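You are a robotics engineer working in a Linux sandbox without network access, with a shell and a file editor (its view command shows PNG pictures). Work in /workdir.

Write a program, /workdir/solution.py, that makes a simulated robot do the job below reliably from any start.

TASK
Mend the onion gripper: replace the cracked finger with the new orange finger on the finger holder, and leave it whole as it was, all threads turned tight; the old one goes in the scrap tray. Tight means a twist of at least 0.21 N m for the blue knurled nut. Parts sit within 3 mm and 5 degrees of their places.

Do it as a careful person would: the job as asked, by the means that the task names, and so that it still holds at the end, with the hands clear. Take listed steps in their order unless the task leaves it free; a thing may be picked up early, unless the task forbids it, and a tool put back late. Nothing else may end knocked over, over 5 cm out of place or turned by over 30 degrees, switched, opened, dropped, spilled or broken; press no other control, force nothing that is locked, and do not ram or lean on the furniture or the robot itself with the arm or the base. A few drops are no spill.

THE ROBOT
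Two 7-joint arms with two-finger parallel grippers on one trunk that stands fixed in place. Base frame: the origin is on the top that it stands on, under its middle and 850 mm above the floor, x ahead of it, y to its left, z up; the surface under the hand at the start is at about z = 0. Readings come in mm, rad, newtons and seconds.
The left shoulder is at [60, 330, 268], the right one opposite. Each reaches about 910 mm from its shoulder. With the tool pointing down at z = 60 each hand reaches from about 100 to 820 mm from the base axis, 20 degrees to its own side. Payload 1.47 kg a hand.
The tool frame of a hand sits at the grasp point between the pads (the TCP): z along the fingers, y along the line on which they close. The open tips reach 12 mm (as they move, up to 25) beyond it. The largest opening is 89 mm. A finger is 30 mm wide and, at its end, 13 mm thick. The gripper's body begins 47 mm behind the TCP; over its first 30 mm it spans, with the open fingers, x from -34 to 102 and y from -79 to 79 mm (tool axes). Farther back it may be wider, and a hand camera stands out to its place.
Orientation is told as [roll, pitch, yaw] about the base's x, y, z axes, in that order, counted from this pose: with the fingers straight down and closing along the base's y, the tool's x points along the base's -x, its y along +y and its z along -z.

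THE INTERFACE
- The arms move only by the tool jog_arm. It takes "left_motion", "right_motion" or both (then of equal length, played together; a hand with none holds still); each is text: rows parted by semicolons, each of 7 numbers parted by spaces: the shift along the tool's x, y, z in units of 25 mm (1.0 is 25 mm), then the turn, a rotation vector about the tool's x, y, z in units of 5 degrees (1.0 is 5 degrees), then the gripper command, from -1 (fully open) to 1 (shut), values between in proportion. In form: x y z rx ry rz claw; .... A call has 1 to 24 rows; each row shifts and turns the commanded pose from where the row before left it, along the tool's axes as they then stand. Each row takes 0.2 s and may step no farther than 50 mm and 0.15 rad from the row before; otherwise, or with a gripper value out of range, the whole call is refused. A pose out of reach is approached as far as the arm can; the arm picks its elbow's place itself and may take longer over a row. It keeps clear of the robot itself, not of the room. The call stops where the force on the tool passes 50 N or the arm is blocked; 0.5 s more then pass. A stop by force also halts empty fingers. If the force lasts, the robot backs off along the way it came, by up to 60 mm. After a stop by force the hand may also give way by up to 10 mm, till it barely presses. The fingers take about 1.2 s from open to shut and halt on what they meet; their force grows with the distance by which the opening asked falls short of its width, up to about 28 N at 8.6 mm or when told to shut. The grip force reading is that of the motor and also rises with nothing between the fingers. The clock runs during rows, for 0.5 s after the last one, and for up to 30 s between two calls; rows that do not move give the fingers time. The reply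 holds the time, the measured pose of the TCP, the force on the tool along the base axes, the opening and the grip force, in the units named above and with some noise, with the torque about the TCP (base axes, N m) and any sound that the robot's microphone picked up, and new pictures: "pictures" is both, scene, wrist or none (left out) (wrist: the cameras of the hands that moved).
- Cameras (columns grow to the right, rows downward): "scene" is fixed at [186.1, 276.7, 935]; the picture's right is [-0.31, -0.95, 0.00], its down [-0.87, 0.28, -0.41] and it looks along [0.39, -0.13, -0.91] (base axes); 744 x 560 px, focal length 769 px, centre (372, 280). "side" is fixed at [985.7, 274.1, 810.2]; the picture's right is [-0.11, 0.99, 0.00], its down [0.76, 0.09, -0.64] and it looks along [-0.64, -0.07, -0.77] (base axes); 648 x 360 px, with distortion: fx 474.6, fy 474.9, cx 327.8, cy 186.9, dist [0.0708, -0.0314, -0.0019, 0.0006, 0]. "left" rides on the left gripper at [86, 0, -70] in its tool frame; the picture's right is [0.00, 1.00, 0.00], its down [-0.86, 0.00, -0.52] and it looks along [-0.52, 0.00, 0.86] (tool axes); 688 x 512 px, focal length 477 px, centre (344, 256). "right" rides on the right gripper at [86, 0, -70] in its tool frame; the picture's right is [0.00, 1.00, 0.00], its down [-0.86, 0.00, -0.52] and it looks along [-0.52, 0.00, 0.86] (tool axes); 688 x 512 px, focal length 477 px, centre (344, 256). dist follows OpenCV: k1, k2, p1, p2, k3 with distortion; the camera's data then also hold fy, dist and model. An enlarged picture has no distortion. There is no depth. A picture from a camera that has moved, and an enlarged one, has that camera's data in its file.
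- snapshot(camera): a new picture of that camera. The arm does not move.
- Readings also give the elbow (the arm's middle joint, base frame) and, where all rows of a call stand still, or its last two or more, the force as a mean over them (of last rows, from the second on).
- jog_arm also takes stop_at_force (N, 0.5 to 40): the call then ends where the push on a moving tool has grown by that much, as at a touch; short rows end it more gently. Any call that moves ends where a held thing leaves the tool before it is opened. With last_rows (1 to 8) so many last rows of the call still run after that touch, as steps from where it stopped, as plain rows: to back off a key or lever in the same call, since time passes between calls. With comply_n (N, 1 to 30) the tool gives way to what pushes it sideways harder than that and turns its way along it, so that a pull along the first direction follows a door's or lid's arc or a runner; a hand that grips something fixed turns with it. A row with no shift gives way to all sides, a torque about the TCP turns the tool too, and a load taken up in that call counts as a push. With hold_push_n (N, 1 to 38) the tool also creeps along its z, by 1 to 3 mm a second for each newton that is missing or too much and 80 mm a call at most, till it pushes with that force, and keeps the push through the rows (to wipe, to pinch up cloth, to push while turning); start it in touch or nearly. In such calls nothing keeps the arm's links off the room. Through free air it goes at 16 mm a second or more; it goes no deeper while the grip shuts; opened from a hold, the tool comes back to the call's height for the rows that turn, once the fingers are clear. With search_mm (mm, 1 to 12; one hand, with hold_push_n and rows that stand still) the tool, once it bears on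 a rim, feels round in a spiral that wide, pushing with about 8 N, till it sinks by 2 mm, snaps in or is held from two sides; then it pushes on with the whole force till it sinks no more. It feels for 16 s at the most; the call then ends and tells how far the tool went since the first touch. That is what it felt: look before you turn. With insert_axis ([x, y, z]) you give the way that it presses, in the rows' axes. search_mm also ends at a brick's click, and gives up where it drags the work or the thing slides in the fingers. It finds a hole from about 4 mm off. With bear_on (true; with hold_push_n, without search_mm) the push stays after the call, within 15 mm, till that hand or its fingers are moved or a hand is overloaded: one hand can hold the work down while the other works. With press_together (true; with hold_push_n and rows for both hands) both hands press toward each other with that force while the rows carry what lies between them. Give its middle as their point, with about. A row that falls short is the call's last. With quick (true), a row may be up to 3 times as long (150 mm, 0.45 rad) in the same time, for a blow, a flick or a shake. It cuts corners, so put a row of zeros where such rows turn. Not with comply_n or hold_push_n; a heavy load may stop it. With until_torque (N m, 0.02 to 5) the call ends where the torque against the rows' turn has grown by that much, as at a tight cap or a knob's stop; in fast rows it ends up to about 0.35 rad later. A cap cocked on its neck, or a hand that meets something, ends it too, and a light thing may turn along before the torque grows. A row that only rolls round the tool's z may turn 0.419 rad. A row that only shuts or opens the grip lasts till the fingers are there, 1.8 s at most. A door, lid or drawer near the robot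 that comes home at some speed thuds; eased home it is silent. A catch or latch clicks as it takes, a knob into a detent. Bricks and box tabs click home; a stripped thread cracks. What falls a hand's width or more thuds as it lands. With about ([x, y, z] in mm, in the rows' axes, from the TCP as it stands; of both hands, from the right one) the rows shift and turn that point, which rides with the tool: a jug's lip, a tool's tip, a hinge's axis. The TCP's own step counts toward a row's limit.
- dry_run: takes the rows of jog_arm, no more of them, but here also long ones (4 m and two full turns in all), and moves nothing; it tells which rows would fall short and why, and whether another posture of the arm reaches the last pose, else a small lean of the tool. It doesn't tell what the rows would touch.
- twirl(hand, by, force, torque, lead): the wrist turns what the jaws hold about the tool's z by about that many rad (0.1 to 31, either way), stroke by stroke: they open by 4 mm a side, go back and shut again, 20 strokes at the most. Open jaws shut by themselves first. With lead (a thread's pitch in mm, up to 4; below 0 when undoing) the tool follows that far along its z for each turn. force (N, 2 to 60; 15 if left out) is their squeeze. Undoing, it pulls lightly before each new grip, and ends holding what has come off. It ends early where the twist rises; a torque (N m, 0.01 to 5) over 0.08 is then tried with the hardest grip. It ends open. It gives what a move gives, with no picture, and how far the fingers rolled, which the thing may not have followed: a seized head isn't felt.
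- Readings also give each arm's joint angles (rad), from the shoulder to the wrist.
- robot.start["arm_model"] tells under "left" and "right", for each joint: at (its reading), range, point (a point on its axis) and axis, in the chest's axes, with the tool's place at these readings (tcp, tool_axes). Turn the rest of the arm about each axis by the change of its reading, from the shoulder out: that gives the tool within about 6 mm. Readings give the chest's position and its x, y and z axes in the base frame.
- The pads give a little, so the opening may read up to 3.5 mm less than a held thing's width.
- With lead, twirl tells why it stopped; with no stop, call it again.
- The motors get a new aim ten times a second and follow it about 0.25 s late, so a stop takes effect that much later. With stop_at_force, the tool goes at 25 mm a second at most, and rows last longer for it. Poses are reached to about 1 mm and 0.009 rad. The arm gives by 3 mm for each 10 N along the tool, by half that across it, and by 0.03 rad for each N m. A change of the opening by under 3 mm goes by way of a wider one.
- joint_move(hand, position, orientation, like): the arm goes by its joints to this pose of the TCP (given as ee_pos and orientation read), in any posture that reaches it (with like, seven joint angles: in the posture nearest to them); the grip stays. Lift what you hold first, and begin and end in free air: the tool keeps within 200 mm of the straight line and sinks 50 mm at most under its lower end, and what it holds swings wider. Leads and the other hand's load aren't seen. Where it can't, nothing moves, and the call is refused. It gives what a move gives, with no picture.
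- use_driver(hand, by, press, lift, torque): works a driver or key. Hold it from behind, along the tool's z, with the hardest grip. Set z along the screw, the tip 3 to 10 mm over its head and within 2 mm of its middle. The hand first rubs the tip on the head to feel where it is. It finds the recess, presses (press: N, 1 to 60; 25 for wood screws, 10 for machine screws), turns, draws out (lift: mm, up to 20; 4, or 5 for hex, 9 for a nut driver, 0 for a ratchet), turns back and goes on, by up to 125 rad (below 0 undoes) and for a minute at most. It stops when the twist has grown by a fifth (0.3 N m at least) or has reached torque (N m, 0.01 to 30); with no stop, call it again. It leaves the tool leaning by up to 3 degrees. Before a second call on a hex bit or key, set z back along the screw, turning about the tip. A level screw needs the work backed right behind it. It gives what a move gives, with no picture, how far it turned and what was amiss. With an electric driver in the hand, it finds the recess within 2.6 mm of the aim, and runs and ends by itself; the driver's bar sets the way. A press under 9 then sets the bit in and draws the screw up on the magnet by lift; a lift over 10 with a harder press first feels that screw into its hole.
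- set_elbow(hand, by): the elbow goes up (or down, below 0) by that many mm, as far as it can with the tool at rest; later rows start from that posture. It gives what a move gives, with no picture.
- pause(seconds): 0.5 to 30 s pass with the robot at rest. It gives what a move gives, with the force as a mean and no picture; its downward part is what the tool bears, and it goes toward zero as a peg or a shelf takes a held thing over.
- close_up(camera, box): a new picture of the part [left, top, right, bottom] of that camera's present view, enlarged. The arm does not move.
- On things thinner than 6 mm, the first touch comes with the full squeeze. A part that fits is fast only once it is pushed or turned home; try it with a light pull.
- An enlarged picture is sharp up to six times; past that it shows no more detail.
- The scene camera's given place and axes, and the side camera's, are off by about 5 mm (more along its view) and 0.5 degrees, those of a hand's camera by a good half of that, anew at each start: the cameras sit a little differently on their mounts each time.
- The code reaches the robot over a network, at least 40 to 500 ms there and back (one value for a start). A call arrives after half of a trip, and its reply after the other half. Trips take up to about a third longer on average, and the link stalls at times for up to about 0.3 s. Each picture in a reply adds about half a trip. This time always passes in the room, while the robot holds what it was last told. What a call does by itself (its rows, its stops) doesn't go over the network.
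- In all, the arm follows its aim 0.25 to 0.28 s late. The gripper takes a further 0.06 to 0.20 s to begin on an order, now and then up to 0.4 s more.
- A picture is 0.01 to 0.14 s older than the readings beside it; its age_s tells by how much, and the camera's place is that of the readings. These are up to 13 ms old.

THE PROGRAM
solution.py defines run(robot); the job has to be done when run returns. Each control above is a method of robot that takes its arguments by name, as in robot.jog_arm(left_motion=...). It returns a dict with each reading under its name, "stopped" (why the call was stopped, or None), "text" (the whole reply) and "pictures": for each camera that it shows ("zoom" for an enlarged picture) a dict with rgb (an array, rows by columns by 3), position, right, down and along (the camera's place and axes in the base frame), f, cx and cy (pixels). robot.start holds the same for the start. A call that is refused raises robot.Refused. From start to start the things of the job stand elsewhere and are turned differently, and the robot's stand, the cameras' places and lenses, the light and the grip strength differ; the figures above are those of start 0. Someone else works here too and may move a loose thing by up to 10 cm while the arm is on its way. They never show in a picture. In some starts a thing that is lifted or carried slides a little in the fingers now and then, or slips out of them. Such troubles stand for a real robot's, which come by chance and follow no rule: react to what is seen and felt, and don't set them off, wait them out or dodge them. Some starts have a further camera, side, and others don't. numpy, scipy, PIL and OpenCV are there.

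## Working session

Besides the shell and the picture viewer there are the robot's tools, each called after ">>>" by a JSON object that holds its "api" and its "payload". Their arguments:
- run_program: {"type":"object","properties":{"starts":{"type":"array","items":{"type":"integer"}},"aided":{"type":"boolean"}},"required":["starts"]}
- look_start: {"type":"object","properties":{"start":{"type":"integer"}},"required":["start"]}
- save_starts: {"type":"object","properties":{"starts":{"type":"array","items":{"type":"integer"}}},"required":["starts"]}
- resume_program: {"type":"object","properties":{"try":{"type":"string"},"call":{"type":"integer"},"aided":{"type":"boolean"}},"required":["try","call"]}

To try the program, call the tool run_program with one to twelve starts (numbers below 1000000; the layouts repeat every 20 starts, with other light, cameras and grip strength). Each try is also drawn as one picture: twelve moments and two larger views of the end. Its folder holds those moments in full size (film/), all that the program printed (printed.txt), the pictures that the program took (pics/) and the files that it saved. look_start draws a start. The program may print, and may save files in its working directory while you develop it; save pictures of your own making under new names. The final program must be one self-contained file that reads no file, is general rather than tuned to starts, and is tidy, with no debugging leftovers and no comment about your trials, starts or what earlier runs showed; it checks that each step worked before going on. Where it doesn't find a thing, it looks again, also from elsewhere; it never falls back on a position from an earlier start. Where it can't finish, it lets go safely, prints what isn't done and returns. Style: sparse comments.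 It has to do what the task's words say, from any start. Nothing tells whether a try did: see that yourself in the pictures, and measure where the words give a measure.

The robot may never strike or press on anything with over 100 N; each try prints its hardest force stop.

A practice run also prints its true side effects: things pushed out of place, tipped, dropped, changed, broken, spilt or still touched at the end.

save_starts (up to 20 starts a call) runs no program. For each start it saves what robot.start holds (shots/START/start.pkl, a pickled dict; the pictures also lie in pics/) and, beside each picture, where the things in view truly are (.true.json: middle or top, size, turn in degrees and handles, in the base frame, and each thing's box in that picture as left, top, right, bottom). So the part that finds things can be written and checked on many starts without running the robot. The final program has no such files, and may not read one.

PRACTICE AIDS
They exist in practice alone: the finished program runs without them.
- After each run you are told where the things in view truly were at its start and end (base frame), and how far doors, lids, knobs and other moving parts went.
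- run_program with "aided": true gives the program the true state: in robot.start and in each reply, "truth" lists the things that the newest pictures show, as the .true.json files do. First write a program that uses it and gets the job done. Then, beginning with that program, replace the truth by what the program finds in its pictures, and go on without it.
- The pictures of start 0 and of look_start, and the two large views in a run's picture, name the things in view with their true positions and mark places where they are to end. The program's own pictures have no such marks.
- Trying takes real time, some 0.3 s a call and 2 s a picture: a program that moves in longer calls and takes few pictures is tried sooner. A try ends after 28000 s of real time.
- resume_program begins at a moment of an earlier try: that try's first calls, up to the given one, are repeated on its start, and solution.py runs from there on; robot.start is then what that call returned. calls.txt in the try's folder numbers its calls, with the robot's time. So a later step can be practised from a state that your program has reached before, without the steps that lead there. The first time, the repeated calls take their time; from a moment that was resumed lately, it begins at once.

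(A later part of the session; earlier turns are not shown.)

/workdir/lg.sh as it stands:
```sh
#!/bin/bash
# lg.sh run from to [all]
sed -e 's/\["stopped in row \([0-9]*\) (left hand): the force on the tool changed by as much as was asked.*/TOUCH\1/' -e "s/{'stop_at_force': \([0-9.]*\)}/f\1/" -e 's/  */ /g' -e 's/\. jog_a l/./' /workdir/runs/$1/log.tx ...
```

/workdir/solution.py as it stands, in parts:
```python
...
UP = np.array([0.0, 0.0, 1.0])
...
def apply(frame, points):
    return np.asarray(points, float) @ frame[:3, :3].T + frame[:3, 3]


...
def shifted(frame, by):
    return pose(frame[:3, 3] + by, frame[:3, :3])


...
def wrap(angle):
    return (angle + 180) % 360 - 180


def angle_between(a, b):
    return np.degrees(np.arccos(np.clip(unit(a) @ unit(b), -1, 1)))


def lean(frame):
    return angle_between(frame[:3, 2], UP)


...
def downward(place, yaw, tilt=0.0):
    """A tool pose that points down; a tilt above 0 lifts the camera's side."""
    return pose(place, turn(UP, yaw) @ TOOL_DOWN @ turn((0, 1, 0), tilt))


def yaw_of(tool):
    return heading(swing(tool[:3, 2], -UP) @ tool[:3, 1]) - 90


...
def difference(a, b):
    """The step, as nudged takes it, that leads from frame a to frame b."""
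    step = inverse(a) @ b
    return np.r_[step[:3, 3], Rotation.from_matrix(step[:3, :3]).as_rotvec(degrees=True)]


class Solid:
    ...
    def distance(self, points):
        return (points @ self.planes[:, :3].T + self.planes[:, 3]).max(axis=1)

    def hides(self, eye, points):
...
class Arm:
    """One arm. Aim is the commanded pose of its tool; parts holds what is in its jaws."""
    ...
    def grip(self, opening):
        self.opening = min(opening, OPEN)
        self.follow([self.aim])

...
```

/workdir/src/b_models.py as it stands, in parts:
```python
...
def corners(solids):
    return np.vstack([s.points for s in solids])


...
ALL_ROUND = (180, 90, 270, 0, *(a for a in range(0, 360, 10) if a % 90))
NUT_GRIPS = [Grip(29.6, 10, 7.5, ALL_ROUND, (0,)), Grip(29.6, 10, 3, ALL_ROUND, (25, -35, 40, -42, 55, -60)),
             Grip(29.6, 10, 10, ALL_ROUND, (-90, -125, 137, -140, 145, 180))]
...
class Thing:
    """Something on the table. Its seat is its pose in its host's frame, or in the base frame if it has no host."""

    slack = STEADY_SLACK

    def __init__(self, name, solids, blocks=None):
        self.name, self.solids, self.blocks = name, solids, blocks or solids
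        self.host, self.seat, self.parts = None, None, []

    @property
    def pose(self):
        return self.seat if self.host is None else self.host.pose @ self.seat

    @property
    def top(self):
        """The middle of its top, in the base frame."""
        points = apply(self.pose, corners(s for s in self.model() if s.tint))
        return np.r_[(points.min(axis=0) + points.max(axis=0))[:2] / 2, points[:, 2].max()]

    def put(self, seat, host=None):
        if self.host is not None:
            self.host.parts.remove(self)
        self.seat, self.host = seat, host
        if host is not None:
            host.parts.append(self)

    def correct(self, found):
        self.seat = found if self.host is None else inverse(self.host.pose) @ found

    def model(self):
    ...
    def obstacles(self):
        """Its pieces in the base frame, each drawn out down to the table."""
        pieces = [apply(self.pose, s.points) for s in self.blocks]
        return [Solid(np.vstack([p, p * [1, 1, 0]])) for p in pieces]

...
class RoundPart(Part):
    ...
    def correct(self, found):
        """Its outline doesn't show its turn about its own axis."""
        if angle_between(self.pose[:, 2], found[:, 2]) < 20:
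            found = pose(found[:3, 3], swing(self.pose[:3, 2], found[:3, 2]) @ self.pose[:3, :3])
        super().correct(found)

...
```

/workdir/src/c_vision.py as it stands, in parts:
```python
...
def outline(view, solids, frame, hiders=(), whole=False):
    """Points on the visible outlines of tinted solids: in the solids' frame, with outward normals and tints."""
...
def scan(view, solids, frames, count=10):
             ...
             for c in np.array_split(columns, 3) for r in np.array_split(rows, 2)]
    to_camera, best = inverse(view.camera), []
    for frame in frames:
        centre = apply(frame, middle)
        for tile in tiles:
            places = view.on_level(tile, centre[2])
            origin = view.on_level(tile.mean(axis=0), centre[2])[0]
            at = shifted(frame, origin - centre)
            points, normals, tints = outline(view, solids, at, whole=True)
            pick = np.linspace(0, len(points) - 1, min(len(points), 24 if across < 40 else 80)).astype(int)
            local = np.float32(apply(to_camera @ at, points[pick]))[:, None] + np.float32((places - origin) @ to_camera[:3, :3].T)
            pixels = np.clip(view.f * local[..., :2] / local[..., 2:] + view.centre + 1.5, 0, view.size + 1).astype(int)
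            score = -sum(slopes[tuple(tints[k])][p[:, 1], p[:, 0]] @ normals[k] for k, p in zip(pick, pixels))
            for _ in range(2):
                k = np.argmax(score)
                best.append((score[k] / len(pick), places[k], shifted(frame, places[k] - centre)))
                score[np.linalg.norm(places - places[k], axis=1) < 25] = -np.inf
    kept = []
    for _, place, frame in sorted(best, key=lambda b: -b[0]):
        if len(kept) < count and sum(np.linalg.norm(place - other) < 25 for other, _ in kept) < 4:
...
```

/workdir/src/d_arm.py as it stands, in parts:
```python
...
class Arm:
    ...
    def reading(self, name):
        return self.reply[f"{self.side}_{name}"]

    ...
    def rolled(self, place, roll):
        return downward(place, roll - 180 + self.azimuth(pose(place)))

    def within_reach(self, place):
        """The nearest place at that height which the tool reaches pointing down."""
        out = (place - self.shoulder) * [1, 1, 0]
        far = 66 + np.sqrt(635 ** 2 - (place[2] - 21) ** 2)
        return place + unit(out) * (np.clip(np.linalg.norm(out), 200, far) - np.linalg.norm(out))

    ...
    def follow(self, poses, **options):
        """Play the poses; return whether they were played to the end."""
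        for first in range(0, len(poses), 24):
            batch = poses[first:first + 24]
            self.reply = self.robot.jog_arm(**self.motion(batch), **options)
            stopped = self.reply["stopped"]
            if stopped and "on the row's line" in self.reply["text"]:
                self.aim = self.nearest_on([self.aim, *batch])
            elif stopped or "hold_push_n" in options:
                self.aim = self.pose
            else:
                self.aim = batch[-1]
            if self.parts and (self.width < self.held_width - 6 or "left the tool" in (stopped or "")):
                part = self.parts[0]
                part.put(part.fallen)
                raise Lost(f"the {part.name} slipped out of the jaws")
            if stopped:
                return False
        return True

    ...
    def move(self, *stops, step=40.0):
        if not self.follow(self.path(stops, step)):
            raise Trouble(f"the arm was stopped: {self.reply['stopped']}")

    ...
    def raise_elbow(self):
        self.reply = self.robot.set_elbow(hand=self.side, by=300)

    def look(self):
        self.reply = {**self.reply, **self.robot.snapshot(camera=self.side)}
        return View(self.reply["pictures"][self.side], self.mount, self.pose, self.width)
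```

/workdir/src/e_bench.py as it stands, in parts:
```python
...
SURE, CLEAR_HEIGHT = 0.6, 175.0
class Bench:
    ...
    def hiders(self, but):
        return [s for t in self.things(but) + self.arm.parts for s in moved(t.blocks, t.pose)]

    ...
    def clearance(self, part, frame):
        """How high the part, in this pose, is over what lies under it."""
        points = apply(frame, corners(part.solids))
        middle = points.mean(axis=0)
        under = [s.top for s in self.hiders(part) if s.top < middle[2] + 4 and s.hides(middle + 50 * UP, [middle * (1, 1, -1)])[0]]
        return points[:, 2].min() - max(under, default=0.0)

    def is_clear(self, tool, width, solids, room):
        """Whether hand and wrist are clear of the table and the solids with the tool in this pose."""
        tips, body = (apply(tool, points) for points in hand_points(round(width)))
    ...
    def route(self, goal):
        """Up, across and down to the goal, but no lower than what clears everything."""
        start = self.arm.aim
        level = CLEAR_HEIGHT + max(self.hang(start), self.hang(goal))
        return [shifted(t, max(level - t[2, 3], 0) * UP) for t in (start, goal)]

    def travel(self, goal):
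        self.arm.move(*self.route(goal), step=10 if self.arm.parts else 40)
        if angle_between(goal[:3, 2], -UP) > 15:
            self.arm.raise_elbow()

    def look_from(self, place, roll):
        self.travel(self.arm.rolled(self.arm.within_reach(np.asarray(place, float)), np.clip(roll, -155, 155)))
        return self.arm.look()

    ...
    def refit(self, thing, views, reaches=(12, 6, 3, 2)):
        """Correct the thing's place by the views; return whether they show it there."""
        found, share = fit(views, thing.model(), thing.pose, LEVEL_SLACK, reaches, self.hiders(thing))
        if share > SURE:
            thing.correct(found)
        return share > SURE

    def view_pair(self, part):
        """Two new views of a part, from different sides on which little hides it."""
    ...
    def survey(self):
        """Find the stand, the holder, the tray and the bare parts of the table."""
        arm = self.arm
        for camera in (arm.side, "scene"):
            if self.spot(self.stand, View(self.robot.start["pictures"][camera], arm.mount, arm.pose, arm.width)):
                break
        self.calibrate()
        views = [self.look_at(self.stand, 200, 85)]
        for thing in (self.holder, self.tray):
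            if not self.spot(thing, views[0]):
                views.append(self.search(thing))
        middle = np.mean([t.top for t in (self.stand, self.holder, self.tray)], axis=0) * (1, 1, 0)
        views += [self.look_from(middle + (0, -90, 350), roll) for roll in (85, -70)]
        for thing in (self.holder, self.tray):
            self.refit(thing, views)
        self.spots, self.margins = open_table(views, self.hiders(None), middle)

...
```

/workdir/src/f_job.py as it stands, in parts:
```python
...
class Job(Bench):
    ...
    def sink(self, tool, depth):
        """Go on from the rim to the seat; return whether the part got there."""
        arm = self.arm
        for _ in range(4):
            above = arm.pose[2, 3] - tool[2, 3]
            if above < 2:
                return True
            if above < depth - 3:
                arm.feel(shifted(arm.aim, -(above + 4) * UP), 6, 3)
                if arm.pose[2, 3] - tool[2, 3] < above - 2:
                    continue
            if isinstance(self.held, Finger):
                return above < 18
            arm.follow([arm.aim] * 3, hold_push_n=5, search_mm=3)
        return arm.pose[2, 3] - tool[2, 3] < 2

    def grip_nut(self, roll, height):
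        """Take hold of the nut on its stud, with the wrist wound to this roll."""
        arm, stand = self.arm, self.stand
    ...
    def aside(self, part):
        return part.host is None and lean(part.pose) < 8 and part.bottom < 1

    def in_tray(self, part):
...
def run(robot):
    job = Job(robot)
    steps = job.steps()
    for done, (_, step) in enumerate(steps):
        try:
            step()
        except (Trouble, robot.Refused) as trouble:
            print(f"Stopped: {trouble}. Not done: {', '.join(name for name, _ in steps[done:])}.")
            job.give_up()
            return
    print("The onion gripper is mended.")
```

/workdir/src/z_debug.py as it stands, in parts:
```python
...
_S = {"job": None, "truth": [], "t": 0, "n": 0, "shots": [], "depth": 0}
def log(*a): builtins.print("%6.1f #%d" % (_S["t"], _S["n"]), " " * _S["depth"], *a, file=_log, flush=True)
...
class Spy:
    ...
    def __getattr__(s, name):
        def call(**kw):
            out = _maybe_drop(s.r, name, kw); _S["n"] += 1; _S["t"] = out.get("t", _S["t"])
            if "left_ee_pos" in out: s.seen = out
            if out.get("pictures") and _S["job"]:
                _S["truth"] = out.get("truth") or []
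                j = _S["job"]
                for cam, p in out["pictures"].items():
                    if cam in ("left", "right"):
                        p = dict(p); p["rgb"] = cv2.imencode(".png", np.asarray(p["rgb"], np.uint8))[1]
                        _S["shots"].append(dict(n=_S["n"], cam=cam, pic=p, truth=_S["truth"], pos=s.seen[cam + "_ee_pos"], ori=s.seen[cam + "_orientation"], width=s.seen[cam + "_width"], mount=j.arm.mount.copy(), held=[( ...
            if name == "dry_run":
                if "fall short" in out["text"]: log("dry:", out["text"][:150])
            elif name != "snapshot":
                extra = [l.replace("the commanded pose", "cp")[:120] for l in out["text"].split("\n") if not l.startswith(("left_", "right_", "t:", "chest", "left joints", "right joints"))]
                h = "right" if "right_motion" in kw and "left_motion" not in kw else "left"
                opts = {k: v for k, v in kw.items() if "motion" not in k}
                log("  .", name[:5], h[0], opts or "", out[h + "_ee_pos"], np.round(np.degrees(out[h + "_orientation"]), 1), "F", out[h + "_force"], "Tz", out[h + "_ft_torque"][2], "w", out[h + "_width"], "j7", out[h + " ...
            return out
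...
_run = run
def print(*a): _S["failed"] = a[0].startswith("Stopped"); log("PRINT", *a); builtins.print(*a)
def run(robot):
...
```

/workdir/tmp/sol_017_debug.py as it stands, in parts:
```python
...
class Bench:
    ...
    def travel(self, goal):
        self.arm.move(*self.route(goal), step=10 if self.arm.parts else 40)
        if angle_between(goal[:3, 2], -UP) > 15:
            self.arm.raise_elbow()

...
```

```bash
cd /workdir && ./lg.sh 017_start7 262 330 200 | grep -v "dry:" | cut -c1-170
```

```text
 463.1 #262 refit share 0.96 True nut [627.3 266.3 0.1 y-18 l0.5] err [-0.6 0.2 0.1] true yaw 85.0 tilt 0
 465.6 #263 . f4.0 [626.6, 267.0, 47.5] [ 0.2 -0.8 162.2] F [-0.4, -1.0, 0.1] Tz 0.04 w 43.3 j7 -0.234 el 486 
 467.1 #264 . f4.0 [627.8, 265.4, 32.1] [ 0.2 -0.8 162.2] F [-0.1, 0.3, -0.4] Tz 0.01 w 43.3 j7 -0.234 el 477 
 468.1 #265 . f4.0 [627.3, 266.9, 27.9] [ 0.2 -0.7 162.2] F [-0.2, -0.1, 0.5] Tz 0.0 w 43.3 j7 -0.236 el 478 
 469.5 #266 . [627.3, 266.8, 28.0] [ 0.2 -0.7 162.2] F [0.9, -0.3, 0.6] Tz 0.01 w 29.1 j7 -0.236 el 478 
 472.5 #267 . f12 [627.7, 266.5, 82.6] [ 0.2 -0.7 162.2] F [-0.2, -0.1, -0.8] Tz 0.0 w 29.1 j7 -0.229 el 497 
 472.5 #267 > screw_on
 472.5 #267 > fit_in
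 472.5 #267 > line_up
 472.5 #268 check_hold share 0.70 held [-0.6 -0.2 -27.1 y-180 l0.2] nut [627.9 266.5 55.5 y-18 l0.5] err [0. 0.5 0.5] true yaw 85.0 tilt 1
 472.5 #269 > locate onion gripper
 472.5 #270 FORCED DROP of nut
 479.1 #271 . [581.7, 313.8, 243.7] [ 0.2 -0.3 -159. ] F [0.5, -0.8, 0.0] Tz 0.03 w 0.0 j7 0.372 el 548 
 479.1 #271 PRINT Looking again: the nut slipped out of the jaws.
 480.7 #272 . [581.7, 313.8, 243.7] [ 0.2 -0.3 -159. ] F [0.4, 0.0, 0.8] Tz -0.02 w 59.6 j7 0.372 el 548 
 480.7 #272 > find nut
 482.4 #273 . [616.7, 334.4, 199.9] [ -0.2 -0.4 -149.5] F [0.3, 0.3, 0.0] Tz 0.02 w 59.6 j7 0.478 el 531 
 485.8 #275 . [600.2, 280.3, 200.5] [ -0.1 -0.3 114.6] F [-0.6, 0.3, 0.1] Tz 0.0 w 59.6 j7 -1.037 el 539 
 485.8 #276 measure share 0.00 False nut [582.1 314.1 0.0 y21 l0.0] err [ -78.9 -113.9 0. ] true yaw -179.0 tilt 180
 485.8 #276 > search nut
 491.8 #277 . [592.1, 403.0, 350.4] [ -0.3 0.2 -87.1] F [0.7, 0.0, 1.0] Tz -0.02 w 59.6 j7 1.447 el 540 
 501.0 #279 . [654.9, 468.6, 202.3] [ -0.4 0.3 -77. ] F [0.1, 0.3, 0.1] Tz 0.0 w 59.6 j7 1.457 el 494 
 504.4 #281 . [700.4, 434.0, 201.2] [ -0.4 -0.1 -170.8] F [0.1, 0.6, -0.1] Tz 0.04 w 59.6 j7 -0.019 el 466 
 504.4 #282 measure share 1.00 True nut [660.1 427.8 15.5 y21 l180.0] err [-0.9 -0.2 -0.5] true yaw -179.0 tilt 180
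 504.4 #282 spot share 1.00 True nut [660.1 427.8 15.5 y21 l180.0] err [-0.9 -0.2 -0.5] true yaw -179.0 tilt 180
 504.4 #282 > pick nut
 509.7 #284 . [700.3, 434.2, 200.9] [ -0.4 -0.2 -170.6] F [-0.4, -0.7, 0.2] Tz -0.01 w 43.5 j7 -0.017 el 466 
 513.1 #285 . [640.0, 477.7, 203.5] [ 0.2 54.8 111.6] F [0.2, 0.2, 0.1] Tz 0.0 w 43.5 j7 -2.035 el 480 
 514.0 #286 . set_e l {'hand': 'left', 'by': 300} [640.3, 478.6, 203.1] [ 0.3 54.7 111.7] F [-0.5, -0.5, 0.6] Tz 0.02 w 43.5 j7 -2.033 el 480 ['left hand out of reach, ap
 519.4 #287 . f4.0 [639.8, 477.7, 82.5] [ 0.3 54.7 111.7] F [-1.1, 0.1, 0.4] Tz -0.01 w 43.5 j7 -2.194 el 437 
 521.0 #288 . f4.0 [639.9, 477.8, 57.2] [ 0.3 54.8 111.7] F [0.3, 0.2, 0.0] Tz 0.0 w 43.5 j7 -2.224 el 427 
 521.0 #289 refit share 0.92 True nut [660.6 428.1 15.5 y21 l180.0] err [-0.4 0.1 -0.5] true yaw -179.0 tilt 180
 523.5 #290 . f4.0 [649.2, 455.5, 41.2] [ 0.3 54.7 111.7] F [0.1, -0.1, 0.0] Tz 0.01 w 43.5 j7 -2.231 el 415 
 525.1 #291 . f4.0 [654.3, 443.7, 30.9] [ 0.2 54.7 111.7] F [0.3, -0.7, 0.5] Tz -0.01 w 43.5 j7 -2.236 el 415 
 526.1 #292 . f4.0 [656.6, 439.2, 28.5] [ 0.3 54.8 111.7] F [0.1, -0.8, 0.5] Tz -0.01 w 43.5 j7 -2.234 el 412 
 527.5 #293 . [656.6, 439.5, 28.5] [ 0.2 54.7 111.7] F [-0.4, 0.0, 0.0] Tz 0.03 w 29.7 j7 -2.236 el 412 
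 530.8 #294 . f12 [641.5, 477.5, 62.7] [ 0.2 54.7 111.7] F [0.1, 0.1, -0.1] Tz 0.02 w 29.7 j7 -2.213 el 427 
 530.8 #294 > set_aside
 530.8 #295 check_hold share 0.89 held [3.6 0.3 -17.5 y-90 l125.3] nut [645.7 466.1 49.7 y21 l180.0] err [-0.3 0.1 -0.3] true yaw -179.0 tilt 180
 537.7 #297 . [590.6, 403.7, 204.3] [ 0.5 30. 93.7] F [0.3, 0.6, -0.4] Tz 0.02 w 29.5 j7 -1.97 el 526 
 543.1 #298 . [451.3, 208.8, 203.5] [ 0.3 -36.1 46. ] F [1.1, 0.3, 0.1] Tz 0.01 w 29.5 j7 -1.463 el 556 
 544.2 #299 . set_e l {'hand': 'left', 'by': 300} [451.5, 208.8, 203.6] [ 0.3 -36.1 46.1] F [0.0, -0.4, 0.3] Tz 0.0 w 29.5 j7 -1.393 el 562 ['left hand out of reach, appr
 544.2 #300 check_hold share 0.87 held [3.6 -0.6 -18.0 y-90 l125.3] nut [461.3 218.2 191.2 y-44 l89.2] err [ 0.8 -0. -0.7] true yaw 137.0 tilt 89
 549.9 #301 . f4.0 [452.0, 209.1, 85.6] [ 0.3 -36.1 46.1] F [-0.2, -0.3, -0.5] Tz 0.01 w 29.5 j7 -0.918 el 558 
 552.3 #302 . f4.0 [451.7, 210.0, 40.5] [ 0.4 -36.1 46. ] F [0.0, 0.1, 0.1] Tz 0.01 w 29.5 j7 -0.73 el 544 
 554.9 #303 . f2.5 [451.4, 209.8, 29.3] [ 0.3 -36.1 46.1] F [-0.8, -0.3, -0.2] Tz 0.03 w 29.5 j7 -0.686 el 538 TOUCH10
 556.2 #304 . [451.4, 209.8, 29.2] [ 0.3 -36.1 46.1] F [-0.8, -0.2, 0.1] Tz 0.02 w 43.2 j7 -0.686 el 538 
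 558.1 #305 . f12.0 [451.3, 209.2, 53.4] [ 0.3 -36.1 46.1] F [-0.6, 0.2, 0.0] Tz -0.01 w 43.2 j7 -0.778 el 549 
 558.1 #305 > find nut
 560.7 #306 . [441.1, 197.2, 204.0] [ 0.4 0.2 41. ] F [0.5, -0.4, 0.1] Tz -0.01 w 43.2 j7 -2.129 el 564 
 564.1 #308 . [497.2, 197.6, 199.0] [ 0.2 -0.3 133.3] F [0.4, 0.9, -0.1] Tz 0.0 w 43.2 j7 -0.522 el 563 
 564.1 #309 measure share 1.00 True nut [459.6 219.1 14.4 y-45 l90.0] err [-0.7 -0.3 -0.6] true yaw 136.0 tilt 90
 564.1 #309 > pick nut
 568.3 #311 . [497.2, 197.7, 199.0] [ 0.2 -0.2 133.2] F [0.2, 0.0, 0.3] Tz 0.02 w 43.2 j7 -0.525 el 563 
 571.5 #312 . [467.8, 224.7, 199.8] [ 0.8 -0.2 44.7] F [-0.1, 0.9, -0.2] Tz 0.01 w 43.2 j7 -2.119 el 563 
 577.0 #313 . f4.0 [466.5, 226.7, 82.1] [ 0.9 -0.1 44.9] F [-0.1, 0.0, 0.2] Tz 0.0 w 43.2 j7 -2.072 el 553 
 577.8 #314 . f4.0 [467.2, 226.8, 77.4] [ 0.9 -0.1 44.9] F [-0.4, -0.1, 0.9] Tz 0.0 w 43.2 j7 -2.07 el 554 
 577.8 #315 refit share 0.97 True nut [460.0 218.5 14.4 y-44 l90.0] err [-0.4 -0.8 -0.6] true yaw 136.0 tilt 90
 580.3 #316 . f4.0 [467.2, 225.5, 47.6] [ 0.9 -0.1 45.8] F [0.0, -0.6, 0.3] Tz -0.01 w 43.2 j7 -2.028 el 547 
 581.7 #317 . f4.0 [466.3, 226.1, 33.4] [ 1. -0.1 45.8] F [0.2, 0.0, -0.6] Tz 0.01 w 43.2 j7 -2.016 el 543 
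 582.7 #318 . f4.0 [467.5, 225.9, 28.9] [ 0.9 -0.1 45.8] F [-0.3, 0.3, -0.4] Tz -0.01 w 43.2 j7 -2.011 el 541 
 584.6 #319 . [467.4, 225.9, 28.8] [ 0.9 -0.1 45.8] F [-0.2, 0.0, 0.9] Tz 0.0 w 29.0 j7 -2.011 el 541 
 587.6 #320 . f12 [468.1, 225.3, 84.2] [ 0.9 -0.1 45.9] F [-0.6, -0.3, 0.7] Tz -0.03 w 29.0 j7 -2.054 el 554 
 587.6 #320 > set_aside
 587.6 #321 check_hold share 0.69 held [-10.5 -0.4 -14.4 y-90 l90.1] nut [460.9 217.7 69.8 y-44 l90.0] err [-0.5 -0.6 0.8] true yaw 136.0 tilt 90
 593.1 #323 . [461.4, 222.1, 202.6] [ 0.6 -36.3 36.2] F [0.1, -0.2, -0.3] Tz -0.01 w 29.0 j7 -1.573 el 557 
 594.1 #324 . set_e l {'hand': 'left', 'by': 300} [461.5, 221.9, 202.8] [ 0.5 -36.2 36.3] F [-0.3, 0.2, -0.8] Tz 0.01 w 29.0 j7 -1.574 el 560 ['left hand out of reach, ap
 594.1 #325 check_hold share 0.69 held [-10.5 -0.6 -14.3 y-90 l90.1] nut [461.8 221.5 185.0 y-54 l53.9] err [-0. -0.7 -0.3] true yaw 135.0 tilt 54
 599.9 #326 . f4.0 [460.7, 222.0, 84.6] [ 0.5 -36.2 36.3] F [-0.6, 0.3, -0.4] Tz -0.01 w 29.0 j7 -0.995 el 559 
 602.4 #327 . f4.0 [460.7, 222.2, 40.0] [ 0.6 -36.2 36.3] F [0.5, 0.8, 0.4] Tz 0.02 w 29.0 j7 -0.78 el 548 
 604.8 #328 . f2.5 [460.7, 221.7, 29.2] [ 0.6 -36.2 36.3] F [0.1, 0.6, -1.1] Tz -0.02 w 29.0 j7 -0.737 el 542 TOUCH9
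 606.1 #329 . [460.2, 223.2, 29.2] [ 0.5 -36.2 36.3] F [0.2, -0.1, 0.5] Tz -0.03 w 42.9 j7 -0.735 el 542 
 607.8 #330 . f12.0 [460.3, 221.7, 54.4] [ 0.5 -36.2 36.3] F [-0.5, 0.6, -0.3] Tz 0.05 w 42.9 j7 -0.843 el 553 
 607.8 #330 > find nut
```

```bash
cd /workdir && grep -n "could not be gripped" runs/017_start7/log.txt | cut -c1-100; ./lg.sh 017_start7 345 420 200 | grep -v "dry:" | cut -c1-150 | head -75
```

```text
425: 731.7 #391   PRINT Looking again: the nut could not be gripped.
 648.1 #345 . f4.0 [453.9, 218.2, 77.2] [ 0.3 -0.2 36.4] F [-0.6, 0.3, -0.2] Tz -0.04 w 42.9 j7 -2.208 el 559 
 648.1 #346 refit share 1.00 True nut [454.3 218.3 0.0 y-54 l0.0] err [-0.7 -0.7 0. ] true yaw 141.0 tilt 0
 650.6 #347 . f4.0 [453.9, 218.1, 46.5] [ 0.3 -0.2 36.4] F [-0.5, 0.0, 0.3] Tz 0.03 w 42.9 j7 -2.187 el 547 
 652.0 #348 . f4.0 [453.9, 219.0, 31.8] [ 0.3 -0.2 36.4] F [-0.5, 0.0, 0.0] Tz 0.0 w 42.9 j7 -2.178 el 546 
 653.1 #349 . f4.0 [454.8, 218.7, 27.2] [ 0.2 -0.3 36.5] F [0.9, -0.3, 0.1] Tz 0.02 w 42.9 j7 -2.175 el 545 
 654.5 #350 . [454.6, 218.7, 27.2] [ 0.2 -0.2 36.4] F [0.5, 0.0, 0.2] Tz -0.02 w 28.8 j7 -2.175 el 545 
 657.5 #351 . f12 [455.0, 218.5, 82.9] [ 0.2 -0.2 36.4] F [0.7, 0.4, 0.4] Tz -0.04 w 28.8 j7 -2.211 el 558 
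 657.5 #351 > screw_on
 657.5 #351 > fit_in
 657.5 #351 > line_up
 657.5 #352 check_hold share 0.78 held [-0.6 -0.4 -26.7 y-90 l0.3] nut [454.8 218.0 56.2 y-54 l0.0] err [-0.2 -1. 0.2] true yaw 141.0 tilt 0
 657.5 #353 > locate onion gripper
 663.6 #354 . [491.6, 310.7, 257.8] [ -0.1 -0.3 109.4] F [-0.2, -0.4, -0.2] Tz 0.03 w 28.8 j7 -1.194 el 566 
 666.0 #355 . [519.3, 380.3, 301.2] [ -0.2 -0.1 164.2] F [-0.4, 0.5, -0.7] Tz -0.03 w 28.8 j7 -0.384 el 566 
 666.0 #356 refit share 0.81 True onion gripper [518.0 380.0 0.0 y74 l0.0] err [-0.8 -0.8 -0.5] true yaw 164.0 tilt 0
 669.3 #357 . [517.3, 379.3, 201.6] [ -0.1 -0.3 164.1] F [0.3, 0.3, 0.0] Tz 0.0 w 28.8 j7 -0.38 el 563 
 670.3 #358 . f4.0 [517.3, 379.3, 195.2] [ -0.1 -0.3 164.1] F [-0.1, 0.0, -0.4] Tz 0.0 w 28.8 j7 -0.38 el 562 
 670.3 #359 refit share 0.75 True onion gripper [518.4 380.5 0.0 y74 l0.0] err [-0.4 -0.4 -0.5] true yaw 164.0 tilt 0
 670.3 #360 check_hold share 0.57 held [-0.6 -0.2 -24.8 y-90 l0.3] nut [517.8 379.4 170.4 y74 l0.3] err [0.8 0.4 1.4] true yaw -91.0 tilt 0
 670.3 #360 refit share 0.75 True onion gripper [518.6 380.4 0.0 y74 l0.0] err [-0.2 -0.4 -0.5] true yaw 164.0 tilt 0
 672.3 #361 . f4.0 [518.0, 380.0, 187.7] [ -0.1 -0.3 164.1] F [0.2, -0.1, -0.1] Tz 0.01 w 28.8 j7 -0.38 el 560 
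 673.1 #362 . f4.0 [518.4, 380.7, 184.1] [ -0.1 -0.2 164.1] F [-0.1, -0.8, 0.5] Tz 0.04 w 28.8 j7 -0.382 el 560 
 674.0 #363 . f4.0 [517.6, 379.9, 180.7] [ -0.1 -0.3 164.1] F [-0.3, 0.4, -0.3] Tz 0.0 w 28.8 j7 -0.38 el 560 
 675.7 #364 . f3 [518.6, 380.8, 175.7] [ -0.2 -0.2 164.2] F [1.4, 1.8, -0.2] Tz 0.0 w 28.8 j7 -0.38 el 558 TOUCH6
 680.3 #365 . {'hold_push_n': 5, 'search_mm': 3} [518.6, 380.9, 175.6] [ -0.1 -0.3 164.1] F [0.2, -0.5, 0.6] Tz 0.0 w 28.8 j7 -0.382 el 556 ['the left
 697.5 #366 . {'hold_push_n': 5, 'search_mm': 3} [517.5, 380.9, 175.3] [ -0.2 0.2 165.1] F [1.6, 9.0, 3.0] Tz 0.01 w 28.8 j7 -0.368 el 559 ['the left 
 699.6 #367 . [517.8, 381.6, 174.9] [ -0.1 0.2 165.1] F [0.6, -0.1, 0.5] Tz -0.01 w 42.7 j7 -0.372 el 558 
 701.4 #368 . f12.0 [516.5, 375.7, 197.2] [ -0.1 -0.4 164.7] F [0.0, 0.2, 0.3] Tz 0.0 w 42.7 j7 -0.365 el 562 
 702.7 #369 . [516.4, 375.7, 197.1] [ -0.1 -0.4 164.7] F [-0.9, -0.7, 0.3] Tz -0.03 w 40.8 j7 -0.363 el 562 
 702.7 #369 > locate onion gripper
 708.2 #370 . [517.1, 375.4, 250.5] [ -0.4 0.3 -19. ] F [-0.5, 0.2, -0.1] Tz 0.0 w 40.8 j7 2.705 el 561 
 708.2 #371 refit share 0.88 True onion gripper [517.4 381.2 0.0 y75 l0.0] err [-0.3 -0.7 -0.5] true yaw 165.0 tilt 0
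 709.9 #372 . [515.2, 375.7, 196.7] [ -0.4 0.3 -19.2] F [0.0, 0.7, 0.9] Tz -0.01 w 40.8 j7 2.702 el 559 
 710.7 #373 . f4.0 [515.0, 375.7, 196.7] [ -0.4 0.3 -19.2] F [-0.3, -0.9, 0.3] Tz 0.05 w 40.8 j7 2.702 el 559 
 710.7 #374 refit share 0.81 True onion gripper [517.1 381.0 0.0 y75 l0.0] err [-0.6 -0.9 -0.5] true yaw 165.0 tilt 0
 712.6 #375 . f4.0 [515.5, 376.1, 181.0] [ -0.3 0.3 -19.1] F [-0.3, 1.8, 1.4] Tz 0.01 w 41.8 j7 2.704 el 561 
 713.8 #376 . f4.0 [515.6, 376.5, 178.0] [ -0.4 0.3 -19.2] F [-1.2, 0.6, -0.3] Tz 0.0 w 41.2 j7 2.702 el 558 TOUCH3
 715.8 #377 . f12.0 [515.9, 376.4, 209.7] [ -0.4 0.2 -19.2] F [-0.2, 0.0, -0.4] Tz -0.01 w 41.2 j7 2.7 el 562 
 715.8 #377 > locate onion gripper
 717.0 #378 . [515.3, 374.6, 252.1] [ -0.4 0.2 -19.2] F [0.2, -0.2, -0.5] Tz 0.01 w 41.2 j7 2.702 el 563 
 717.0 #379 refit share 0.88 True onion gripper [517.4 381.3 0.0 y75 l0.0] err [-0.2 -0.5 -0.5] true yaw 165.0 tilt 0
 718.7 #380 . [514.4, 374.8, 198.9] [ -0.4 0.3 -19.2] F [0.9, -0.7, 0.8] Tz 0.0 w 41.2 j7 2.704 el 560 
 719.5 #381 . f4.0 [515.7, 375.2, 198.5] [ -0.4 0.3 -19.2] F [-0.1, 0.3, -0.6] Tz -0.01 w 41.2 j7 2.704 el 561 
 719.5 #382 refit share 0.82 True onion gripper [517.3 381.0 0.0 y75 l0.0] err [-0.4 -0.8 -0.5] true yaw 165.0 tilt 0
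 721.8 #383 . f4.0 [515.2, 374.8, 188.4] [ -0.3 0.3 -19.2] F [1.0, -0.3, 0.9] Tz -0.01 w 41.2 j7 2.705 el 562 TOUCH4
 723.9 #384 . f12.0 [515.3, 374.6, 218.5] [ -0.4 0.3 -19.2] F [0.1, 0.1, -0.2] Tz -0.01 w 41.2 j7 2.704 el 565 
 723.9 #384 > locate onion gripper
 724.9 #385 . [515.6, 374.5, 254.9] [ -0.3 0.2 -19.2] F [-1.3, -0.7, 0.0] Tz 0.05 w 41.2 j7 2.704 el 563 
 724.9 #386 refit share 0.87 True onion gripper [517.3 381.6 0.0 y75 l0.0] err [-0.3 -0.2 -0.5] true yaw 165.0 tilt 0
 726.7 #387 . [515.8, 375.2, 201.6] [ -0.4 0.3 -19.2] F [0.0, -0.1, 0.2] Tz 0.02 w 41.2 j7 2.704 el 562 
 727.5 #388 . f4.0 [515.5, 375.1, 200.3] [ -0.4 0.3 -19.2] F [-0.3, -0.2, 0.1] Tz -0.04 w 41.2 j7 2.704 el 562 
 727.5 #389 refit share 0.83 True onion gripper [517.3 381.1 0.0 y75 l0.0] err [-0.4 -0.8 -0.5] true yaw 165.0 tilt 0
 729.7 #390 . f4.0 [515.4, 375.5, 187.9] [ -0.3 0.3 -19.2] F [0.6, 0.0, 0.8] Tz 0.0 w 41.2 j7 2.704 el 560 TOUCH4
 731.7 #391 . f12.0 [515.2, 374.7, 219.0] [ -0.4 0.3 -19.2] F [0.3, 0.5, 0.0] Tz 0.03 w 41.2 j7 2.704 el 560 
 731.7 #391 PRINT Looking again: the nut could not be gripped.
 733.0 #392 . [515.2, 374.7, 218.8] [ -0.4 0.3 -19.2] F [-0.4, -0.3, -0.1] Tz 0.01 w 59.9 j7 2.704 el 560 
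 733.0 #392 > find nut
 734.2 #393 . [479.1, 391.8, 274.5] [ -0.3 0.1 -21. ] F [-0.4, 0.0, -1.0] Tz 0.0 w 59.9 j7 2.621 el 566 
 737.7 #395 . [532.9, 411.5, 274.1] [ -0.6 -0.3 -109.8] F [-0.9, -0.9, 0.1] Tz 0.02 w 59.9 j7 1.054 el 559 
 737.7 #396 refit share 0.94 True onion gripper [517.8 381.5 0.0 y75 l0.0] err [ 0.1 -0.4 -0.5] true yaw 165.0 tilt 0
 737.7 #396 measure share 1.00 True nut [517.7 381.5 148.9 y75 l0.0] err [-0.3 -0.5 0.9] true yaw -92.0 tilt 0
 737.7 #396 > unscrew
 739.9 #397 . [532.7, 411.5, 274.6] [ -0.5 -0.3 -109.8] F [0.1, 0.1, -0.2] Tz 0.0 w 41.0 j7 1.054 el 561 
 739.9 #397 > locate onion gripper
 745.4 #398 . [519.6, 381.7, 259.0] [ 0.4 0.2 70.2] F [-0.4, -0.6, 0.7] Tz -0.03 w 41.0 j7 -2.026 el 563 
 747.0 #399 . [516.7, 375.0, 254.8] [ 0.4 0.5 31.3] F [0.4, 0.3, -0.3] Tz -0.01 w 41.0 j7 -2.691 el 562 
 747.0 #400 refit share 0.79 True onion gripper [517.3 381.3 0.0 y75 l0.0] err [-0.3 -0.6 -0.5] true yaw 165.0 tilt 0
 748.8 #401 . [515.6, 375.3, 206.9] [ 0.1 0.4 30.9] F [-0.4, 0.0, -0.6] Tz -0.03 w 41.0 j7 -2.702 el 562 
 749.6 #402 . f4.0 [515.7, 375.4, 207.3] [ 0.1 0.4 30.9] F [-0.1, -0.3, -0.1] Tz 0.0 w 41.0 j7 -2.702 el 562 
 749.6 #403 refit share 0.74 True onion gripper [517.6 381.1 0.0 y75 l0.0] err [-0. -0.8 -0.5] true yaw 165.0 tilt 0
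 751.5 #404 . f4.0 [516.1, 374.9, 192.2] [ 0.1 0.4 30.9] F [0.0, 0.3, 0.0] Tz 0.01 w 41.0 j7 -2.702 el 560 
 753.0 #405 . f4.0 [516.2, 380.0, 180.1] [ 0.1 0.4 31. ] F [0.3, 0.7, 0.5] Tz 0.0 w 41.0 j7 -2.712 el 563 
 753.8 #406 . [516.2, 379.9, 180.3] [ 0.1 0.4 31.5] F [0.5, 0.0, -0.8] Tz 0.03 w 41.0 j7 -2.704 el 563 
 753.8 #407 refit share 0.79 True onion gripper [517.6 380.6 0.0 y75 l0.0] err [ 0.2 -1.3 -0.5] true yaw 165.0 tilt 0
 755.2 #408 . f4.0 [515.2, 373.6, 176.3] [ 0.1 0.4 31.4] F [-0.4, 0.2, 1.2] Tz -0.03 w 41.0 j7 -2.691 el 559 
```

```bash
cd /workdir && cp -r src tmp/src_017 && python3 - <<'EOF'
import re
def sub(path, old, new, n=1):
    s=open(path).read(); assert s.count(old)==n, (path, old, s.count(old)); open(path,'w').write(s.replace(old,new))
sub('src/d_arm.py','''            elif stopped or "hold_push_n" in options:
                self.aim = self.pose
''','''            elif stopped or "hold_push_n" in options or np.linalg.norm(difference(batch[-1], self.pose)) > 3.5:
                self.aim = self.pose
''')
sub('src/d_arm.py','''    def look(self):''','''    @property
    def flipped(self):
        """Whether a tilted move has left the wrist turned over, where it has less reach."""
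        return self.reading("joint angles")[5] < 0

    def unflip(self):
        tool = self.rolled(self.within_reach(self.aim[:3, 3]), 0)
        with suppress(self.robot.Refused):
            self.reply = self.robot.joint_move(hand=self.side, position=tool[:3, 3].tolist(), like=[0, 0, 0, 1.6, 0, 1.5, 0],
                                               orientation=[0, 0, np.radians(wrap(yaw_of(tool)))])
            self.aim = self.pose

    def look(self):''')
sub('src/e_bench.py','''        self.arm.move(*self.route(goal), step=10 if self.arm.parts else 40)
        if angle_between(goal[:3, 2], -UP) > 15:
            self.arm.raise_elbow()
''','''        arm, tilted = self.arm, angle_between(goal[:3, 2], -UP) > 15
        step = 10 if arm.parts else 40
        if arm.flipped and not tilted:
            arm.move(shifted(self.route(goal)[0], 70 * UP), step=step)
            arm.unflip()
        arm.move(*self.route(goal), step=step)
        if tilted:
            arm.raise_elbow()
''')
sub('src/e_bench.py','''        points = apply(frame, corners(part.solids))
        middle = points.mean(axis=0)
        under = [s.top for s in self.hiders(part) if s.top < middle[2] + 4 and s.hides(middle + 50 * UP, [middle * (1, 1, -1)])[0]]
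        return points[:, 2].min() - max(under, default=0.0)
''','''        points = apply(frame, corners(part.solids))
        heights = [points[:, 2]]
        for solid in self.hiders(part):
            over = solid.distance(points * (1, 1, 0) + (solid.top - 2) * UP) < 0
            heights.append(points[over & (points[:, 2] > solid.top - 8), 2] - solid.top)
        return np.concatenate(heights).min()
''')
sub('src/e_bench.py','''        if share > SURE:
            off = self.clearance(part, found)
            part.correct(shifted(found, -off * UP) if part.host is None and abs(off) < 3 else found)
        return share > SURE
''','''        off = self.clearance(part, found) if part.host is None else 0.0
        if share <= SURE or not -6 < off < 30:
            return False
        part.correct(shifted(found, -off * UP) if abs(off) < 3 else found)
        return True
''')
sub('src/c_vision.py','''            points, normals, tints = outline(view, solids, at, whole=True)
''','''            points, normals, tints = outline(view, solids, at, whole=True)
            if len(points) < 12:
                continue
''')
sub('src/b_models.py','(25, -35, 40, -42, 55, -60)','(-22, 25, -35, 40, -42, 55, -60)')
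sub('src/f_job.py','''        return part.host is None and lean(part.pose) < 8 and part.bottom < 1
''','''        points = apply(part.pose, corners(part.solids))
        return (part.host is None and lean(part.pose) < 8 and part.bottom < 1
                and all(solid.distance(points).min() > 3 for solid in self.obstacles(part)))
''')
sub('src/f_job.py','''        arm = self.arm
        for _ in range(4):
            above = arm.pose[2, 3] - tool[2, 3]
            if above < 2:
                return True
''','''        arm, near = self.arm, 2.0
        for _ in range(4):
            above = arm.pose[2, 3] - tool[2, 3]
            if above < near:
                return True
''')
sub('src/f_job.py','''            arm.follow([arm.aim] * 3, hold_push_n=5, search_mm=3)
        return arm.pose[2, 3] - tool[2, 3] < 2
''','''            arm.follow([arm.aim] * 3, hold_push_n=5, search_mm=3)
            if "it sank" in arm.reply["text"]:
                near = 3.8
        return arm.pose[2, 3] - tool[2, 3] < near
''')
sub('src/f_job.py','except (Trouble, robot.Refused) as trouble:','except Exception as trouble:')
sub('src/z_debug.py','''"j7", out[h + "_joint angles"][6]''','''"j6", round(out[h + "_joint angles"][5], 1), "j7", out[h + "_joint angles"][6]''')
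sub('src/z_debug.py','''_S["failed"] = a[0].startswith("Stopped"); log("PRINT", *a)''','''_S["failed"] = a[0].startswith("Stopped"); log("PRINT", *a, traceback.format_exc() if _S["failed"] else "")''')
EOF
cat src/[a-y]_*.py > solution.py && cat >> solution.py <<'EOF'

def run(robot):
    job = Job(robot); arm = job.arm
    def show(tag):
        print(tag, np.round(arm.aim[:3,3],1), round(yaw_of(arm.aim),1), [l for l in arm.reply["text"].split("\n") if not l.startswith(("right", "chest", "left_f", "left_g"))])
    arm.opening = 43
    show("start")
    job.look_from((500, 280, 350), 85); show("a")
    job.look_from((560, 380, 250), -150); show("b")
EOF
```

```text
(no output)
```

>>> {"api": "resume_program", "payload": {"try": "017_start8", "call": 160, "aided": true}}

```text
start 8: the program ran to its end; ended at 329 s after 6 calls; force stops 0; side effects: none; picture: runs/019_start8/film.png
truly, at the start (base frame, mm): onion gripper middle [557.0, 364.0, 77.0], turned 162.0 degrees; orange finger middle [552.0, 348.0, 76.0], turned 162.0 degrees; orange finger middle [595.0, 370.0, 76.0], turned -108.0 degrees; orange finger middle [531.0, 392.0, 76.0], turned -108.0 degrees; orange finger middle [575.0, 233.0, 62.0], turned 92.0 degrees; round cover middle [563.0, 381.0, 132.0], turned 162.0 degrees; blue knurled nut middle [563.0, 381.0, 149.0], turned 162.0 degrees; cracked finger middle [574.0, 413.0, 76.0], turned 162.0 degrees; grip scrap top [599.0, 104.0, 4.0], turned 64.0 degrees; onion middle [258.0, 417.0, 31.0], turned 0.0 degrees; onion middle [250.0, 20.0, 31.0], turned 0.0 degrees; onion middle [266.0, 496.0, 36.0], turned 0.0 degrees; onion middle [124.0, 510.0, 33.0], turned 0.0 degrees
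truly, at the end (base frame, mm): onion gripper middle [557.0, 364.0, 77.0], turned 162.0 degrees; orange finger middle [552.0, 349.0, 76.0], turned 162.0 degrees; orange finger middle [595.0, 370.0, 76.0], turned -108.0 degrees; orange finger middle [530.0, 392.0, 76.0], turned -108.0 degrees; orange finger middle [575.0, 233.0, 62.0], turned 92.0 degrees; round cover middle [562.0, 381.0, 133.0], turned 162.0 degrees; blue knurled nut middle [504.0, 303.0, 17.0], turned -10.0 degrees; grip scrap top [599.0, 104.0, 4.0], turned 64.0 degrees; finger holder middle [575.0, 233.0, 47.0], turned 92.0 degrees; scrap tray middle [599.0, 104.0, 13.0], turned 64.0 degrees; onion middle [258.0, 417.0, 31.0], turned 0.0 degrees; onion middle [240.0, -310.0, 36.0], turned 0.0 degrees; onion middle [266.0, 496.0, 36.0], turned 0.0 degrees
start [466.9 230.   54.2] 61.0 ['t: 313.3', 'left_ee_pos: [466.9, 230.0, 54.2]', 'left_orientation: [-0.004, -0.625, 1.066]', 'left_width: 42.5', 'left_joint angles: [1.497, 0.374, -1.023, 2.457, -0.602, 0.564, -1.042]', 'left_elbow: [112.8, 201.5, 531.1]', "left joints allow a turn about the tool's z of: [2.094, -4.014]"]
a [500. 280. 350.] -101.5 ['taken']
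b [560. 380. 250.] 35.7 ['taken']
```

```bash
cd /workdir && cat src/[a-y]_*.py > solution.py && cat >> solution.py <<'EOF'

def run(robot):
    job = Job(robot); arm = job.arm
    other = Arm(robot, "right")
    other.move(other.rolled(other.shoulder + (320, 0, 110), 140))
    def show(tag):
        print(tag, arm.reply["t"], np.round(arm.aim[:3,3],1), round(yaw_of(arm.aim),1), arm.reading("ee_pos"), arm.reading("joint angles"), arm.flipped, [l for l in arm.reply["text"].split("\n") if not l.startswith(("right", "chest", "left_", "left j", "t:"))])
    arm.grip(43)
    arm.move(downward((450, 260, 260), 170)); show("start")
    for tilt in (55, 75, 95):
        arm.move(downward((394, 276, 260), 168, tilt)); show("t")
        arm.raise_elbow(); show("e")
        arm.move(downward((394, 276, 220), 168, tilt)); show("t")
        arm.move(downward((435, 244, 260), 118, 4)); show("t")
        if arm.flipped: break
    r = robot.joint_move(hand="left", position=[435, 244, 260], orientation=[0, 0, 2.0], like=[0, 0, 0, 1.6, 3.0, -1.3, 0])
    arm.reply = r; arm.aim = arm.pose; show("forced")
    job.travel(arm.rolled(np.array([500, 280, 350.]), 85)); show("a")
    job.travel(arm.rolled(np.array([560, 380, 250.]), -150)); show("b")
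EOF
```

```text
(no output)
```

>>> {"api": "run_program", "payload": {"starts": [8], "aided": true}}

```text
start 8: the program ran to its end; ended at 36 s after 11 calls; force stops 0; side effects: none; picture: runs/020_start8/film.png
truly, at the start (base frame, mm): onion gripper middle [557.0, 364.0, 77.0], turned 162.0 degrees; orange finger middle [552.0, 348.0, 76.0], turned 162.0 degrees; orange finger middle [595.0, 370.0, 76.0], turned -108.0 degrees; orange finger middle [531.0, 392.0, 76.0], turned -108.0 degrees; orange finger middle [575.0, 233.0, 62.0], turned 92.0 degrees; round cover middle [563.0, 381.0, 132.0], turned 162.0 degrees; blue knurled nut middle [563.0, 381.0, 149.0], turned 162.0 degrees; cracked finger middle [574.0, 413.0, 76.0], turned 162.0 degrees; grip scrap top [599.0, 104.0, 4.0], turned 64.0 degrees; onion middle [258.0, 417.0, 31.0], turned 0.0 degrees; onion middle [250.0, 20.0, 31.0], turned 0.0 degrees; onion middle [266.0, 496.0, 36.0], turned 0.0 degrees; onion middle [124.0, 510.0, 33.0], turned 0.0 degrees
truly, at the end (base frame, mm): onion gripper middle [557.0, 364.0, 77.0], turned 162.0 degrees; orange finger middle [552.0, 348.0, 76.0], turned 162.0 degrees; orange finger middle [595.0, 370.0, 76.0], turned -108.0 degrees; orange finger middle [531.0, 392.0, 76.0], turned -108.0 degrees; orange finger middle [575.0, 233.0, 62.0], turned 92.0 degrees; round cover middle [563.0, 381.0, 132.0], turned 162.0 degrees; blue knurled nut middle [563.0, 381.0, 149.0], turned 162.0 degrees; cracked finger middle [574.0, 413.0, 76.0], turned 162.0 degrees; grip scrap top [599.0, 104.0, 4.0], turned 64.0 degrees; finger holder middle [575.0, 233.0, 47.0], turned 92.0 degrees; scrap tray middle [599.0, 104.0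, 13.0], turned 64.0 degrees; onion middle [240.0, -310.0, 36.0], turned 0.0 degrees; onion middle [258.0, 417.0, 31.0], turned 0.0 degrees; onion middle [266.0, 496.0, 36.0], turned 0.0 degrees
start 10.7 [450. 260. 260.] -190.0 [450.1, 259.7, 261.0] [-0.096, -0.274, 0.25, 2.22, 0.07, 1.189, -0.058] False []
t 14.1 [394. 276. 260.] -192.0 [393.5, 274.9, 259.4] [0.513, -1.243, -0.726, 3.103, -1.342, 0.394, 0.742] False []
e 15.2 [394. 276. 260.] -192.0 [393.9, 275.7, 259.4] [0.442, -1.192, -0.667, 3.112, -1.25, 0.316, 0.686] False ['left hand out of reach, approached as far as the arm can: row 1']
t 16.2 [394. 276. 220.] -192.0 [394.4, 276.0, 219.1] [0.375, -0.929, -0.731, 3.053, -1.859, 0.084, 1.218] False []
t 19.1 [435. 244. 260.] -242.0 [435.2, 243.9, 259.7] [0.272, 0.169, -0.101, 1.737, -3.06, -1.196, 2.204] True []
forced 24.6 [434.8 244.3 259.9] -245.3 [434.8, 244.3, 259.9] [-0.922, -0.588, 0.944, 2.238, 0.487, 1.307, -1.342] False []
a 29.1 [500. 280. 350.] -101.5 [501.0, 278.3, 350.0] [-1.66, -0.862, 1.138, 1.751, 0.775, 1.77, 0.859] False []
b 36.4 [560. 380. 250.] 35.7 [560.6, 380.4, 249.4] [-2.166, -0.237, 1.969, 1.852, 0.232, 1.211, -2.798] False []
```

```bash
cd /workdir && sed -i '/r = robot.joint_move(hand="left"/d; /arm.reply = r; arm.aim/d' solution.py && tail -4 solution.py
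```

```text
        arm.move(downward((435, 244, 260), 118, 4)); show("t")
        if arm.flipped: break
    job.travel(arm.rolled(np.array([500, 280, 350.]), 85)); show("a")
    job.travel(arm.rolled(np.array([560, 380, 250.]), -150)); show("b")
```

>>> {"api": "run_program", "payload": {"starts": [8], "aided": true}}

```text
start 8: the program ran to its end; ended at 35 s after 12 calls; force stops 0; side effects: none; picture: runs/021_start8/film.png
truly, at the start (base frame, mm): onion gripper middle [557.0, 364.0, 77.0], turned 162.0 degrees; orange finger middle [552.0, 348.0, 76.0], turned 162.0 degrees; orange finger middle [595.0, 370.0, 76.0], turned -108.0 degrees; orange finger middle [531.0, 392.0, 76.0], turned -108.0 degrees; orange finger middle [575.0, 233.0, 62.0], turned 92.0 degrees; round cover middle [563.0, 381.0, 132.0], turned 162.0 degrees; blue knurled nut middle [563.0, 381.0, 149.0], turned 162.0 degrees; cracked finger middle [574.0, 413.0, 76.0], turned 162.0 degrees; grip scrap top [599.0, 104.0, 4.0], turned 64.0 degrees; onion middle [258.0, 417.0, 31.0], turned 0.0 degrees; onion middle [250.0, 20.0, 31.0], turned 0.0 degrees; onion middle [266.0, 496.0, 36.0], turned 0.0 degrees; onion middle [124.0, 510.0, 33.0], turned 0.0 degrees
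truly, at the end (base frame, mm): onion gripper middle [557.0, 364.0, 77.0], turned 162.0 degrees; orange finger middle [552.0, 348.0, 76.0], turned 162.0 degrees; orange finger middle [595.0, 370.0, 76.0], turned -108.0 degrees; orange finger middle [531.0, 392.0, 76.0], turned -108.0 degrees; orange finger middle [575.0, 233.0, 62.0], turned 92.0 degrees; round cover middle [563.0, 381.0, 132.0], turned 162.0 degrees; blue knurled nut middle [563.0, 381.0, 149.0], turned 162.0 degrees; cracked finger middle [574.0, 413.0, 76.0], turned 162.0 degrees; grip scrap top [599.0, 104.0, 4.0], turned 64.0 degrees; finger holder middle [575.0, 233.0, 47.0], turned 92.0 degrees; scrap tray middle [599.0, 104.0, 13.0], turned 64.0 degrees; onion middle [258.0, 417.0, 31.0], turned 0.0 degrees; onion middle [240.0, -310.0, 36.0], turned 0.0 degrees; onion middle [266.0, 496.0, 36.0], turned 0.0 degrees
start 9.9 [450. 260. 260.] -190.0 [450.0, 260.0, 261.0] [-0.096, -0.278, 0.248, 2.224, 0.068, 1.185, -0.063] False []
t 13.4 [394. 276. 260.] -192.0 [393.5, 275.4, 259.6] [0.506, -1.239, -0.717, 3.103, -1.325, 0.391, 0.737] False []
e 14.5 [394. 276. 260.] -192.0 [393.8, 275.8, 259.6] [0.442, -1.196, -0.663, 3.112, -1.241, 0.321, 0.684] False ['left hand out of reach, approached as far as the arm can: row 1']
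t 15.7 [394. 276. 220.] -192.0 [394.8, 275.5, 219.4] [0.375, -0.929, -0.724, 3.054, -1.834, 0.087, 1.204] False []
t 18.5 [435. 244. 260.] -242.0 [435.3, 244.2, 259.3] [0.33, 0.171, -0.171, 1.738, -3.046, -1.194, 2.187] True []
a 27.3 [500. 280. 350.] -101.5 [500.1, 280.5, 351.5] [0.089, -0.119, 0.019, 1.817, 0.007, 1.445, 1.482] False []
b 34.5 [560. 380. 250.] 35.7 [559.9, 380.6, 248.7] [0.005, 0.098, -0.112, 1.864, 0.017, 1.183, -2.627] False []
```

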